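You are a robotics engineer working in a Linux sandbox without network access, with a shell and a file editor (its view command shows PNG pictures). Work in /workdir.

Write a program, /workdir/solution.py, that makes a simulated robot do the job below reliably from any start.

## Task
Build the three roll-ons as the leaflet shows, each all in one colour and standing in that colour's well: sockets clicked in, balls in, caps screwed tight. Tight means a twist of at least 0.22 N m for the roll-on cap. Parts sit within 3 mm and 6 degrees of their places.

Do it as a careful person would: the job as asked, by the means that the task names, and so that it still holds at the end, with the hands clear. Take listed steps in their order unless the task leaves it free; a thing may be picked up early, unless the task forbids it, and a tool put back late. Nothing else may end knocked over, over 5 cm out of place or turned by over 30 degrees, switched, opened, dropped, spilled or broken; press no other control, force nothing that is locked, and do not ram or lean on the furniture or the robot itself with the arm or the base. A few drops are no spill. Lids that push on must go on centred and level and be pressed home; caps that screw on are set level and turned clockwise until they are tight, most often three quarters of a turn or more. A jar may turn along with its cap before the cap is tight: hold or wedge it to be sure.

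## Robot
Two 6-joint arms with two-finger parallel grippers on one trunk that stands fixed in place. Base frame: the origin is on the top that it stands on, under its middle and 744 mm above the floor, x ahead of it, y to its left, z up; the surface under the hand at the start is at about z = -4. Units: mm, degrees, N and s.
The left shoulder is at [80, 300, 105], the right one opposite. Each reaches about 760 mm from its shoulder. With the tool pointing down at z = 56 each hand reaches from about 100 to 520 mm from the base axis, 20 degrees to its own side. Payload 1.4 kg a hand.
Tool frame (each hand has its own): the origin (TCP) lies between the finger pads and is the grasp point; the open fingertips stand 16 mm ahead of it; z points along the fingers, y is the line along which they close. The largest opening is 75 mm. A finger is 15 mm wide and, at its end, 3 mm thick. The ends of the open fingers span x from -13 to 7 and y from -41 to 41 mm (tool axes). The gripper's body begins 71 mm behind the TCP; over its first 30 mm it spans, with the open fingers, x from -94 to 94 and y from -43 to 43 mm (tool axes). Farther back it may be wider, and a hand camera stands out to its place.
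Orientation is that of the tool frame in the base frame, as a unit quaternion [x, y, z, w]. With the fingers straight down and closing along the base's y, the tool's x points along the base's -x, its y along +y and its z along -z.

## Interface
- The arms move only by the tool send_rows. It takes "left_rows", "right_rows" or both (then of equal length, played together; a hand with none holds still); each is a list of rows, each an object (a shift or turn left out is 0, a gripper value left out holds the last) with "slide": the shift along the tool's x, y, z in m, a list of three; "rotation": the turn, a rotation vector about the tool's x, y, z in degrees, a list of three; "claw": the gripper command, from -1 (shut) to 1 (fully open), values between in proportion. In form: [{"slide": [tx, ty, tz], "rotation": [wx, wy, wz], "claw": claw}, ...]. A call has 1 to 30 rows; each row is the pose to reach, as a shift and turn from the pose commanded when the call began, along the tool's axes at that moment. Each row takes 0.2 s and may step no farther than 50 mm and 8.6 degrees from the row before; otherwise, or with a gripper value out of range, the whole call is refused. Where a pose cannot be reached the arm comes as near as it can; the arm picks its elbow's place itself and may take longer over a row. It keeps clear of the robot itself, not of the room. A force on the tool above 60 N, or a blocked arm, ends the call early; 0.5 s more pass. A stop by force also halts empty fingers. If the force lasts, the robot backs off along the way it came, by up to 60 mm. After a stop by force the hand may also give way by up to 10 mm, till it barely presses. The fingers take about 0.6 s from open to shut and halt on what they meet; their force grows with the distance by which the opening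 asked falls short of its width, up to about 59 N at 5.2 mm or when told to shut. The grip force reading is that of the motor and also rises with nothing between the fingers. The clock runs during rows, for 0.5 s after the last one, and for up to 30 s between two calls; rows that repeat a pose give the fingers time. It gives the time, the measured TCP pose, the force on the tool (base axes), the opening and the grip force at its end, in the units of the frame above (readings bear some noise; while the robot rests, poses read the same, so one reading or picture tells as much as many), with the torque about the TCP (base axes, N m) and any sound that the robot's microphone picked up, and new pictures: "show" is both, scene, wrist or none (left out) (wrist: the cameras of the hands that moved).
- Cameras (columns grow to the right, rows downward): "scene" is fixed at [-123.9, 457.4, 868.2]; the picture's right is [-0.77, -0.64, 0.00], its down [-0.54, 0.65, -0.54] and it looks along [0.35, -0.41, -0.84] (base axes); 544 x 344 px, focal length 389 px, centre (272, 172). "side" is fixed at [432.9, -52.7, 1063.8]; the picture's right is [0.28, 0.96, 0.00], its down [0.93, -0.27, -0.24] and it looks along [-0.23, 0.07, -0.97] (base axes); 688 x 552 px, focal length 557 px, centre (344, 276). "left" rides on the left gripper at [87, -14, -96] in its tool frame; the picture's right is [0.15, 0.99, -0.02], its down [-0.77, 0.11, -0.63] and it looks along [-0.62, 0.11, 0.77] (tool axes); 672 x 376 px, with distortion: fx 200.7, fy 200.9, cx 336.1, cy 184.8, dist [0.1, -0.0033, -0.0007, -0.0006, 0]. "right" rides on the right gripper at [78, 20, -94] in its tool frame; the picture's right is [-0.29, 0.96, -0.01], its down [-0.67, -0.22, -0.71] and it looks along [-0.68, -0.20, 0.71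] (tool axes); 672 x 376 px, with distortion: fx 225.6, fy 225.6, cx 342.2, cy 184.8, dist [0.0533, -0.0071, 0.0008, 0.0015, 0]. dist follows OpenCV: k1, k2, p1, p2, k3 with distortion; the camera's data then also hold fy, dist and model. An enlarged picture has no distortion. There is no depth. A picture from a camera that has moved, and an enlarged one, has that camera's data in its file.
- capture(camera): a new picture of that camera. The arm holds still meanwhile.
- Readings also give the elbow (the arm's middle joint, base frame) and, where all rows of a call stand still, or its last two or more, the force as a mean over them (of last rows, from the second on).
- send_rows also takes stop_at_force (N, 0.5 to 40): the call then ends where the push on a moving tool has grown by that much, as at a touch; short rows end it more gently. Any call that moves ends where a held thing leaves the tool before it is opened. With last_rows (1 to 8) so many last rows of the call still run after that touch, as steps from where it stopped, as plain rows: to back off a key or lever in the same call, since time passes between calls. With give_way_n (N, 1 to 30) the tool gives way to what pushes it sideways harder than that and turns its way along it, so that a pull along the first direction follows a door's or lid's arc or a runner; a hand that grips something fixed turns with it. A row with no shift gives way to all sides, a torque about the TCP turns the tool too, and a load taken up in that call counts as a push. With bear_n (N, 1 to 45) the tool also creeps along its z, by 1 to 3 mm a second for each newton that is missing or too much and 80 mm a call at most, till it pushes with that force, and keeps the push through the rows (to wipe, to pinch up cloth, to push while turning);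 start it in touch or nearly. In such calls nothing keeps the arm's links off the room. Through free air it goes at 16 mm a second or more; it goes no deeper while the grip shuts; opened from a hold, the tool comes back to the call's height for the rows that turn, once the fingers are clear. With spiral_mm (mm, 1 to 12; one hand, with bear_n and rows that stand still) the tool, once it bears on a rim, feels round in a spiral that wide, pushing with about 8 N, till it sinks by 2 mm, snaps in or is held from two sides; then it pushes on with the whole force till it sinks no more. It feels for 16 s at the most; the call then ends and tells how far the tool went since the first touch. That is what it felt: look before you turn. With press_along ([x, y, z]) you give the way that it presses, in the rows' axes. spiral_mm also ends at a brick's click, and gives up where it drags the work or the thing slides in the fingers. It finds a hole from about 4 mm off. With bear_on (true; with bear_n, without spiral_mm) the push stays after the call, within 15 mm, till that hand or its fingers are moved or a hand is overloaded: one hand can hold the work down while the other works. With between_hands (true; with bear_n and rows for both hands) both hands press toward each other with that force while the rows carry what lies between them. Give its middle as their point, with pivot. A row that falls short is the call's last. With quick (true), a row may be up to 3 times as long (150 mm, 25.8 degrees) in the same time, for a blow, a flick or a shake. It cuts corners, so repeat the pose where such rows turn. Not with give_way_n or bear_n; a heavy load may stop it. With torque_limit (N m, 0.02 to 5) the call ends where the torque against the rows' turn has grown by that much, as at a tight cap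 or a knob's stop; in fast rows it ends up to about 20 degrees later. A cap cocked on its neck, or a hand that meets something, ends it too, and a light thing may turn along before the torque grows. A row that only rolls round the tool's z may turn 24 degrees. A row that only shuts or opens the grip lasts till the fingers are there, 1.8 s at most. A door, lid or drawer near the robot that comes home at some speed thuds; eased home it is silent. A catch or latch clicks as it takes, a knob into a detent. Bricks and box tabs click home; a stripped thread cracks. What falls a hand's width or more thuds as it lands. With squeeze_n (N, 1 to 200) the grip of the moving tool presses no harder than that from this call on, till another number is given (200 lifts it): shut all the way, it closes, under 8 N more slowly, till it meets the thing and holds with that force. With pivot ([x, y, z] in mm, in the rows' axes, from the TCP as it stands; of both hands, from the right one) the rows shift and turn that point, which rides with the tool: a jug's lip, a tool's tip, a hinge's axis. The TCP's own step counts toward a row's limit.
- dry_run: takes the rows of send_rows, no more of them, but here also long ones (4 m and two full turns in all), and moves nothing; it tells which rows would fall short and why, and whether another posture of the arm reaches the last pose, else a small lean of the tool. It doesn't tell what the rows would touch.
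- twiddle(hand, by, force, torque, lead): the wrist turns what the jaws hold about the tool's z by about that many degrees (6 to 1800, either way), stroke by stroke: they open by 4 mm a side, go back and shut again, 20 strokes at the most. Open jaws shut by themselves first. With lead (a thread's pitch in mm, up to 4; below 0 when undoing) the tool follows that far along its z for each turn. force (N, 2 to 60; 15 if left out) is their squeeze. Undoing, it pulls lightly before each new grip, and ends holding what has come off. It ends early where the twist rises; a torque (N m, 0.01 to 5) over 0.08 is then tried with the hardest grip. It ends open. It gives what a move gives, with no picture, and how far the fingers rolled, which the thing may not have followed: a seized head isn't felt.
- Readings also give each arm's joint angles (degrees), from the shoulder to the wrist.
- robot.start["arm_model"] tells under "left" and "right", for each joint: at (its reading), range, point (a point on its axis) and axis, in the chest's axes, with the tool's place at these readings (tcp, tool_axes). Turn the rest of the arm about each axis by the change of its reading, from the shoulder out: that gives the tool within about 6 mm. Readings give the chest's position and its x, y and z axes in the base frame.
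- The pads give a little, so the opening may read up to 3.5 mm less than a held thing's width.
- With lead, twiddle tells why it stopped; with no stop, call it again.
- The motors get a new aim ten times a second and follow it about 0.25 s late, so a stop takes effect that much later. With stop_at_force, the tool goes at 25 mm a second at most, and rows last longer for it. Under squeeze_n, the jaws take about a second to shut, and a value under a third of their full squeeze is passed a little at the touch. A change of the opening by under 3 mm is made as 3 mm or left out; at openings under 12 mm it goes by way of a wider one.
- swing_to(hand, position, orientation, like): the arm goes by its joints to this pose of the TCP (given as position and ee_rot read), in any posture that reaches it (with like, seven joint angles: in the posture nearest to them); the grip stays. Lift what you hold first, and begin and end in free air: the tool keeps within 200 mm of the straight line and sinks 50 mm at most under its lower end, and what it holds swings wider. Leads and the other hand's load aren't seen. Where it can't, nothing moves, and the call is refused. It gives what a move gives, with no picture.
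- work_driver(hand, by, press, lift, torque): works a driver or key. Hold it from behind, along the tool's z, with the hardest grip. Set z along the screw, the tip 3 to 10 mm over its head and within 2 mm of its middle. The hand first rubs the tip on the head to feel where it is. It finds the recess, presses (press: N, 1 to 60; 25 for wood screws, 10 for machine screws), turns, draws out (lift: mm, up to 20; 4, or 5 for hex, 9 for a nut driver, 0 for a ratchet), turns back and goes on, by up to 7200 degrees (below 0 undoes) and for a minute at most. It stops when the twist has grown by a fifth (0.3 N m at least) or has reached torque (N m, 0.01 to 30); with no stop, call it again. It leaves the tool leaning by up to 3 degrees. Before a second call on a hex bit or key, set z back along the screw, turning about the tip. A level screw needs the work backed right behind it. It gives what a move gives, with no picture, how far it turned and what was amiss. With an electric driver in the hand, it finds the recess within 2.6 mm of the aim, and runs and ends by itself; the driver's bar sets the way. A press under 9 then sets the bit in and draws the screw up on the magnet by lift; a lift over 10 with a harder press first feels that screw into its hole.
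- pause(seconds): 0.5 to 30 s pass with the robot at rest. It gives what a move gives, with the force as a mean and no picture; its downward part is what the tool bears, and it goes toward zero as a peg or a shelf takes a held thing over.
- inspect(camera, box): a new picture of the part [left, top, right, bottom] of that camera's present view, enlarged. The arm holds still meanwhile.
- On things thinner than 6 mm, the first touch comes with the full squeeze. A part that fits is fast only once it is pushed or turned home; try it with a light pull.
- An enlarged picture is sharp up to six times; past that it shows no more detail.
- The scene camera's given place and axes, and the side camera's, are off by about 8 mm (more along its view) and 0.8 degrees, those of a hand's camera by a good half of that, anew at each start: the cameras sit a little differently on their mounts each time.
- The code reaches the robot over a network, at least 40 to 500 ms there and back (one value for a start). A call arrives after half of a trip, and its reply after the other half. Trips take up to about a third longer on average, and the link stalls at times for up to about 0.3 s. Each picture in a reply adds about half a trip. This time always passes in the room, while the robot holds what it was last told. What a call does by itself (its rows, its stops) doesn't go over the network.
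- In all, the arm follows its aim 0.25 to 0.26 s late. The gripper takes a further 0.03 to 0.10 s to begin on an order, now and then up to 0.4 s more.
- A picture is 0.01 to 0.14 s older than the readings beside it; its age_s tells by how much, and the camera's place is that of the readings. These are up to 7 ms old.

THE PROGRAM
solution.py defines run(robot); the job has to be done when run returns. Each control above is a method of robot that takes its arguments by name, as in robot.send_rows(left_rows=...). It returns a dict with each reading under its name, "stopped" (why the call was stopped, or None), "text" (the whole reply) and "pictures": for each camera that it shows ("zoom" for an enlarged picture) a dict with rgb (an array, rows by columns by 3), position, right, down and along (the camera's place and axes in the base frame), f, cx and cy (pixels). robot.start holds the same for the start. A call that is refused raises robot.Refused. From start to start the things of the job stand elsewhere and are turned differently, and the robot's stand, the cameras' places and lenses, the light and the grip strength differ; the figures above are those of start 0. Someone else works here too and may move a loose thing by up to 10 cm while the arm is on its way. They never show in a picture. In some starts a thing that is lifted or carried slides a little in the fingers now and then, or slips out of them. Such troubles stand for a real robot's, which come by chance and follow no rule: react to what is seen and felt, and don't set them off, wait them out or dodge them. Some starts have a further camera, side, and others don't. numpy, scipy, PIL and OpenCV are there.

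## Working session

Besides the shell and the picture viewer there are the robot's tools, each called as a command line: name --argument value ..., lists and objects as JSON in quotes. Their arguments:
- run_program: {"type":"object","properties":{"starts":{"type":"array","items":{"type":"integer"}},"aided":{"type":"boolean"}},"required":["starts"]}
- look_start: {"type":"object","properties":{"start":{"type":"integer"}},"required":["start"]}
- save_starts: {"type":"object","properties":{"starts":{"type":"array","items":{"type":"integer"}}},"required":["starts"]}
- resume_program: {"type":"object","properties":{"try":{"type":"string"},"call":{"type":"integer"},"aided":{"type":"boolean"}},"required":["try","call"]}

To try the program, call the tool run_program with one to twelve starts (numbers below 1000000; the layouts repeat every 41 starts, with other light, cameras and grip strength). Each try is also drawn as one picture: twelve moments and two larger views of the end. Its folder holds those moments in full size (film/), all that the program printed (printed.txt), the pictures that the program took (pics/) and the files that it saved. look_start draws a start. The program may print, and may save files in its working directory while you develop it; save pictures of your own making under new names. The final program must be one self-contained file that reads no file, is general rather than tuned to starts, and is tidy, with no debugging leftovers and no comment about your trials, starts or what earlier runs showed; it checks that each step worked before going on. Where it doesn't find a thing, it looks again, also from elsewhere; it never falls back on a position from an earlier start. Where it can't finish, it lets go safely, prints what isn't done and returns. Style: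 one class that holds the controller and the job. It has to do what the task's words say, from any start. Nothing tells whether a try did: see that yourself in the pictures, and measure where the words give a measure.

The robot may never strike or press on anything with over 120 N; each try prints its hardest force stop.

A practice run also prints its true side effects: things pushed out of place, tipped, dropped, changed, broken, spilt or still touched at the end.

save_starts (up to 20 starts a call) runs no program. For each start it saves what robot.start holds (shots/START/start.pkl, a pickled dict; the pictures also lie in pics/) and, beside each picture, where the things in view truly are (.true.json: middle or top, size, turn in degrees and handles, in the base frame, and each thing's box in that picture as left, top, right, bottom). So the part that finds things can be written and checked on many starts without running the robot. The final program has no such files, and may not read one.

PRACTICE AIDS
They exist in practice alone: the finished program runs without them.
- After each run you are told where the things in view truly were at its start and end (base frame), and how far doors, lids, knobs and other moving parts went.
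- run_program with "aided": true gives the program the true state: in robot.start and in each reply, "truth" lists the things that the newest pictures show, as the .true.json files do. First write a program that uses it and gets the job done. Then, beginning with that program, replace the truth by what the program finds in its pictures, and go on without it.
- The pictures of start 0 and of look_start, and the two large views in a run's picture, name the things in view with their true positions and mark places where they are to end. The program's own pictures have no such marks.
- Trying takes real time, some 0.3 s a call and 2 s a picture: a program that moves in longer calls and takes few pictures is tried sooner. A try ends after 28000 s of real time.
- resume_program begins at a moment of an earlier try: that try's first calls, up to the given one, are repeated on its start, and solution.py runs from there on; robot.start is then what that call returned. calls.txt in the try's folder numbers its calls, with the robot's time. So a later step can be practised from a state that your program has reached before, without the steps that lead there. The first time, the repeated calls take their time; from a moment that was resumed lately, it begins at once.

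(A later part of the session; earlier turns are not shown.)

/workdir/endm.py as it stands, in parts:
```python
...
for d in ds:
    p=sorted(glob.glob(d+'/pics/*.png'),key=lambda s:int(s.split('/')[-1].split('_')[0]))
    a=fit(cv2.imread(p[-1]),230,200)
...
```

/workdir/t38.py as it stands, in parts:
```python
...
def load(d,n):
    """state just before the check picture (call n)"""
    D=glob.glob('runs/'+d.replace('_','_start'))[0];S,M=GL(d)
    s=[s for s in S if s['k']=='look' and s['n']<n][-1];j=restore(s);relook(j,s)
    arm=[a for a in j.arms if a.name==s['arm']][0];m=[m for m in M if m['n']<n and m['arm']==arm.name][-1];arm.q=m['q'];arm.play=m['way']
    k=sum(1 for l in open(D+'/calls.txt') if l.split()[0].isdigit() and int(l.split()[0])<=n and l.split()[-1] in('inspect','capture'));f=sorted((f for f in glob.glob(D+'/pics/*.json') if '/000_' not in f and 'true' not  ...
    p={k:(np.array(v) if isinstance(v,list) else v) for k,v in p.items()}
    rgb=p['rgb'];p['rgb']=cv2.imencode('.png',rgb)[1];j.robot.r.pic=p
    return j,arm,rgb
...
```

```bash
cd /workdir && python3 - <<'P'
import cv2,glob,numpy as np
def fit(im,w,h):
    s=min(w/im.shape[1],h/im.shape[0]);im=cv2.resize(im,None,fx=s,fy=s,interpolation=cv2.INTER_AREA)
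    o=np.zeros((h,w,3),np.uint8);o[:im.shape[0],:im.shape[1]]=im[:h,:w];return o
rows=[]
for s,n in ((3214,278),(3764,320),(40,177)):
    d='runs/035_start%d'%s
    L=[l.split() for l in open(d+'/calls.txt')]
    pc=[int(l[0]) for l in L if l[3] in('inspect','capture')]
    p=sorted(glob.glob(d+'/pics/*.png'),key=lambda s:int(s.split('/')[-1].split('_')[0]))
    p=[x for x in p if not x.split('/')[-1].startswith('000')]
    print(s,len(pc),len(p),' '.join('%s:%s:%s'%(l[0],l[1],l[3][:4]) for l in L[n-12:n+7]))
    i=np.searchsorted(pc,n)
    ts=[]
    for j in range(i-2,i+3):
        t=fit(cv2.imread(p[j]),290,170);cv2.putText(t,'%d #%d'%(s,pc[j]),(3,14),0,0.5,(0,255,255),1);ts.append(t)
    rows.append(np.hstack(ts))
cv2.imwrite('tmp/stops.png',np.vstack(rows))
P
```

```text
3214 162 162 267:452.6:send 268:453.8:send 269:454.1:insp 270:455.6:send 271:456.8:send 272:458.2:send 273:459.6:send 274:461.0:send 275:462.4:send 276:464.2:send 277:465.8:send 278:466.8:swin 279:468.2:send 280:469.8:send 281:470.1:insp 282:479.1:send 283:481.3:send 284:484.6:send 285:484.9:capt
3764 165 165 309:486.0:send 310:487.5:send 311:487.7:insp 312:489.0:send 313:489.1:insp 314:490.5:send 315:491.8:send 316:493.5:send 317:494.8:send 318:496.9:send 319:498.3:send 320:499.2:swin 321:500.4:send 322:501.9:send 323:502.1:insp 324:504.0:send 325:510.7:send 326:512.7:send 327:512.9:capt
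40 168 168 166:262.2:insp 167:264.0:send 168:265.4:send 169:266.7:send 170:268.0:send 171:269.3:send 172:270.6:send 173:272.0:send 174:273.3:send 175:275.2:send 176:276.7:send 177:277.6:swin 178:279.0:send 179:280.3:send 180:282.2:send 181:283.9:send 182:289.6:send 183:289.8:capt 184:291.4:send
```

View /workdir/tmp/stops.png

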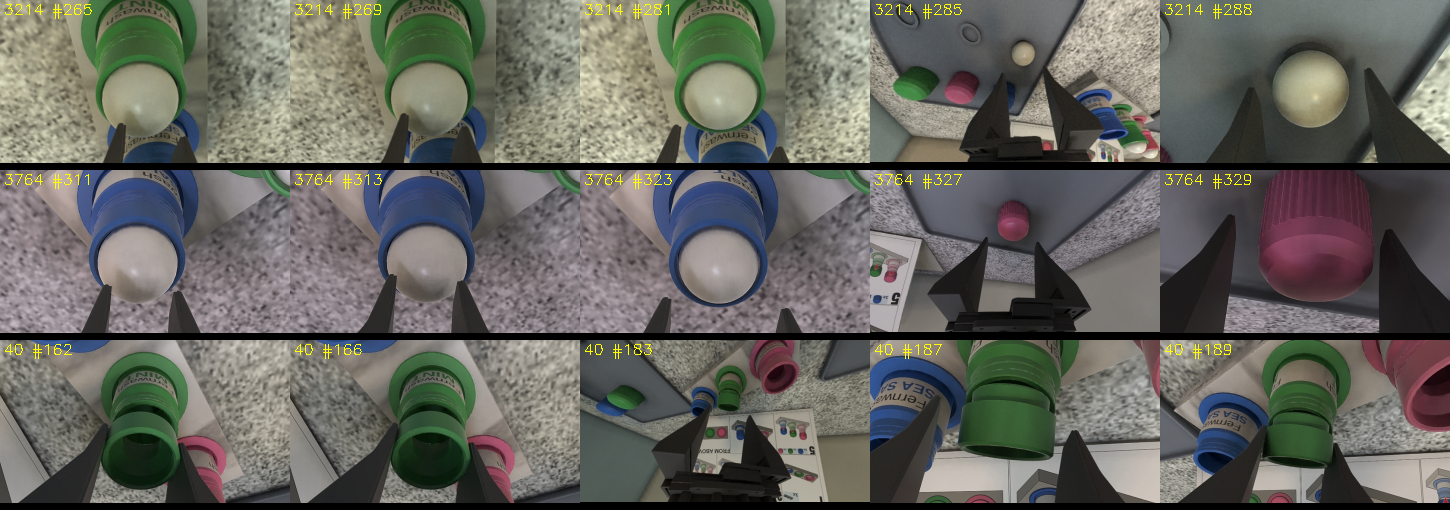

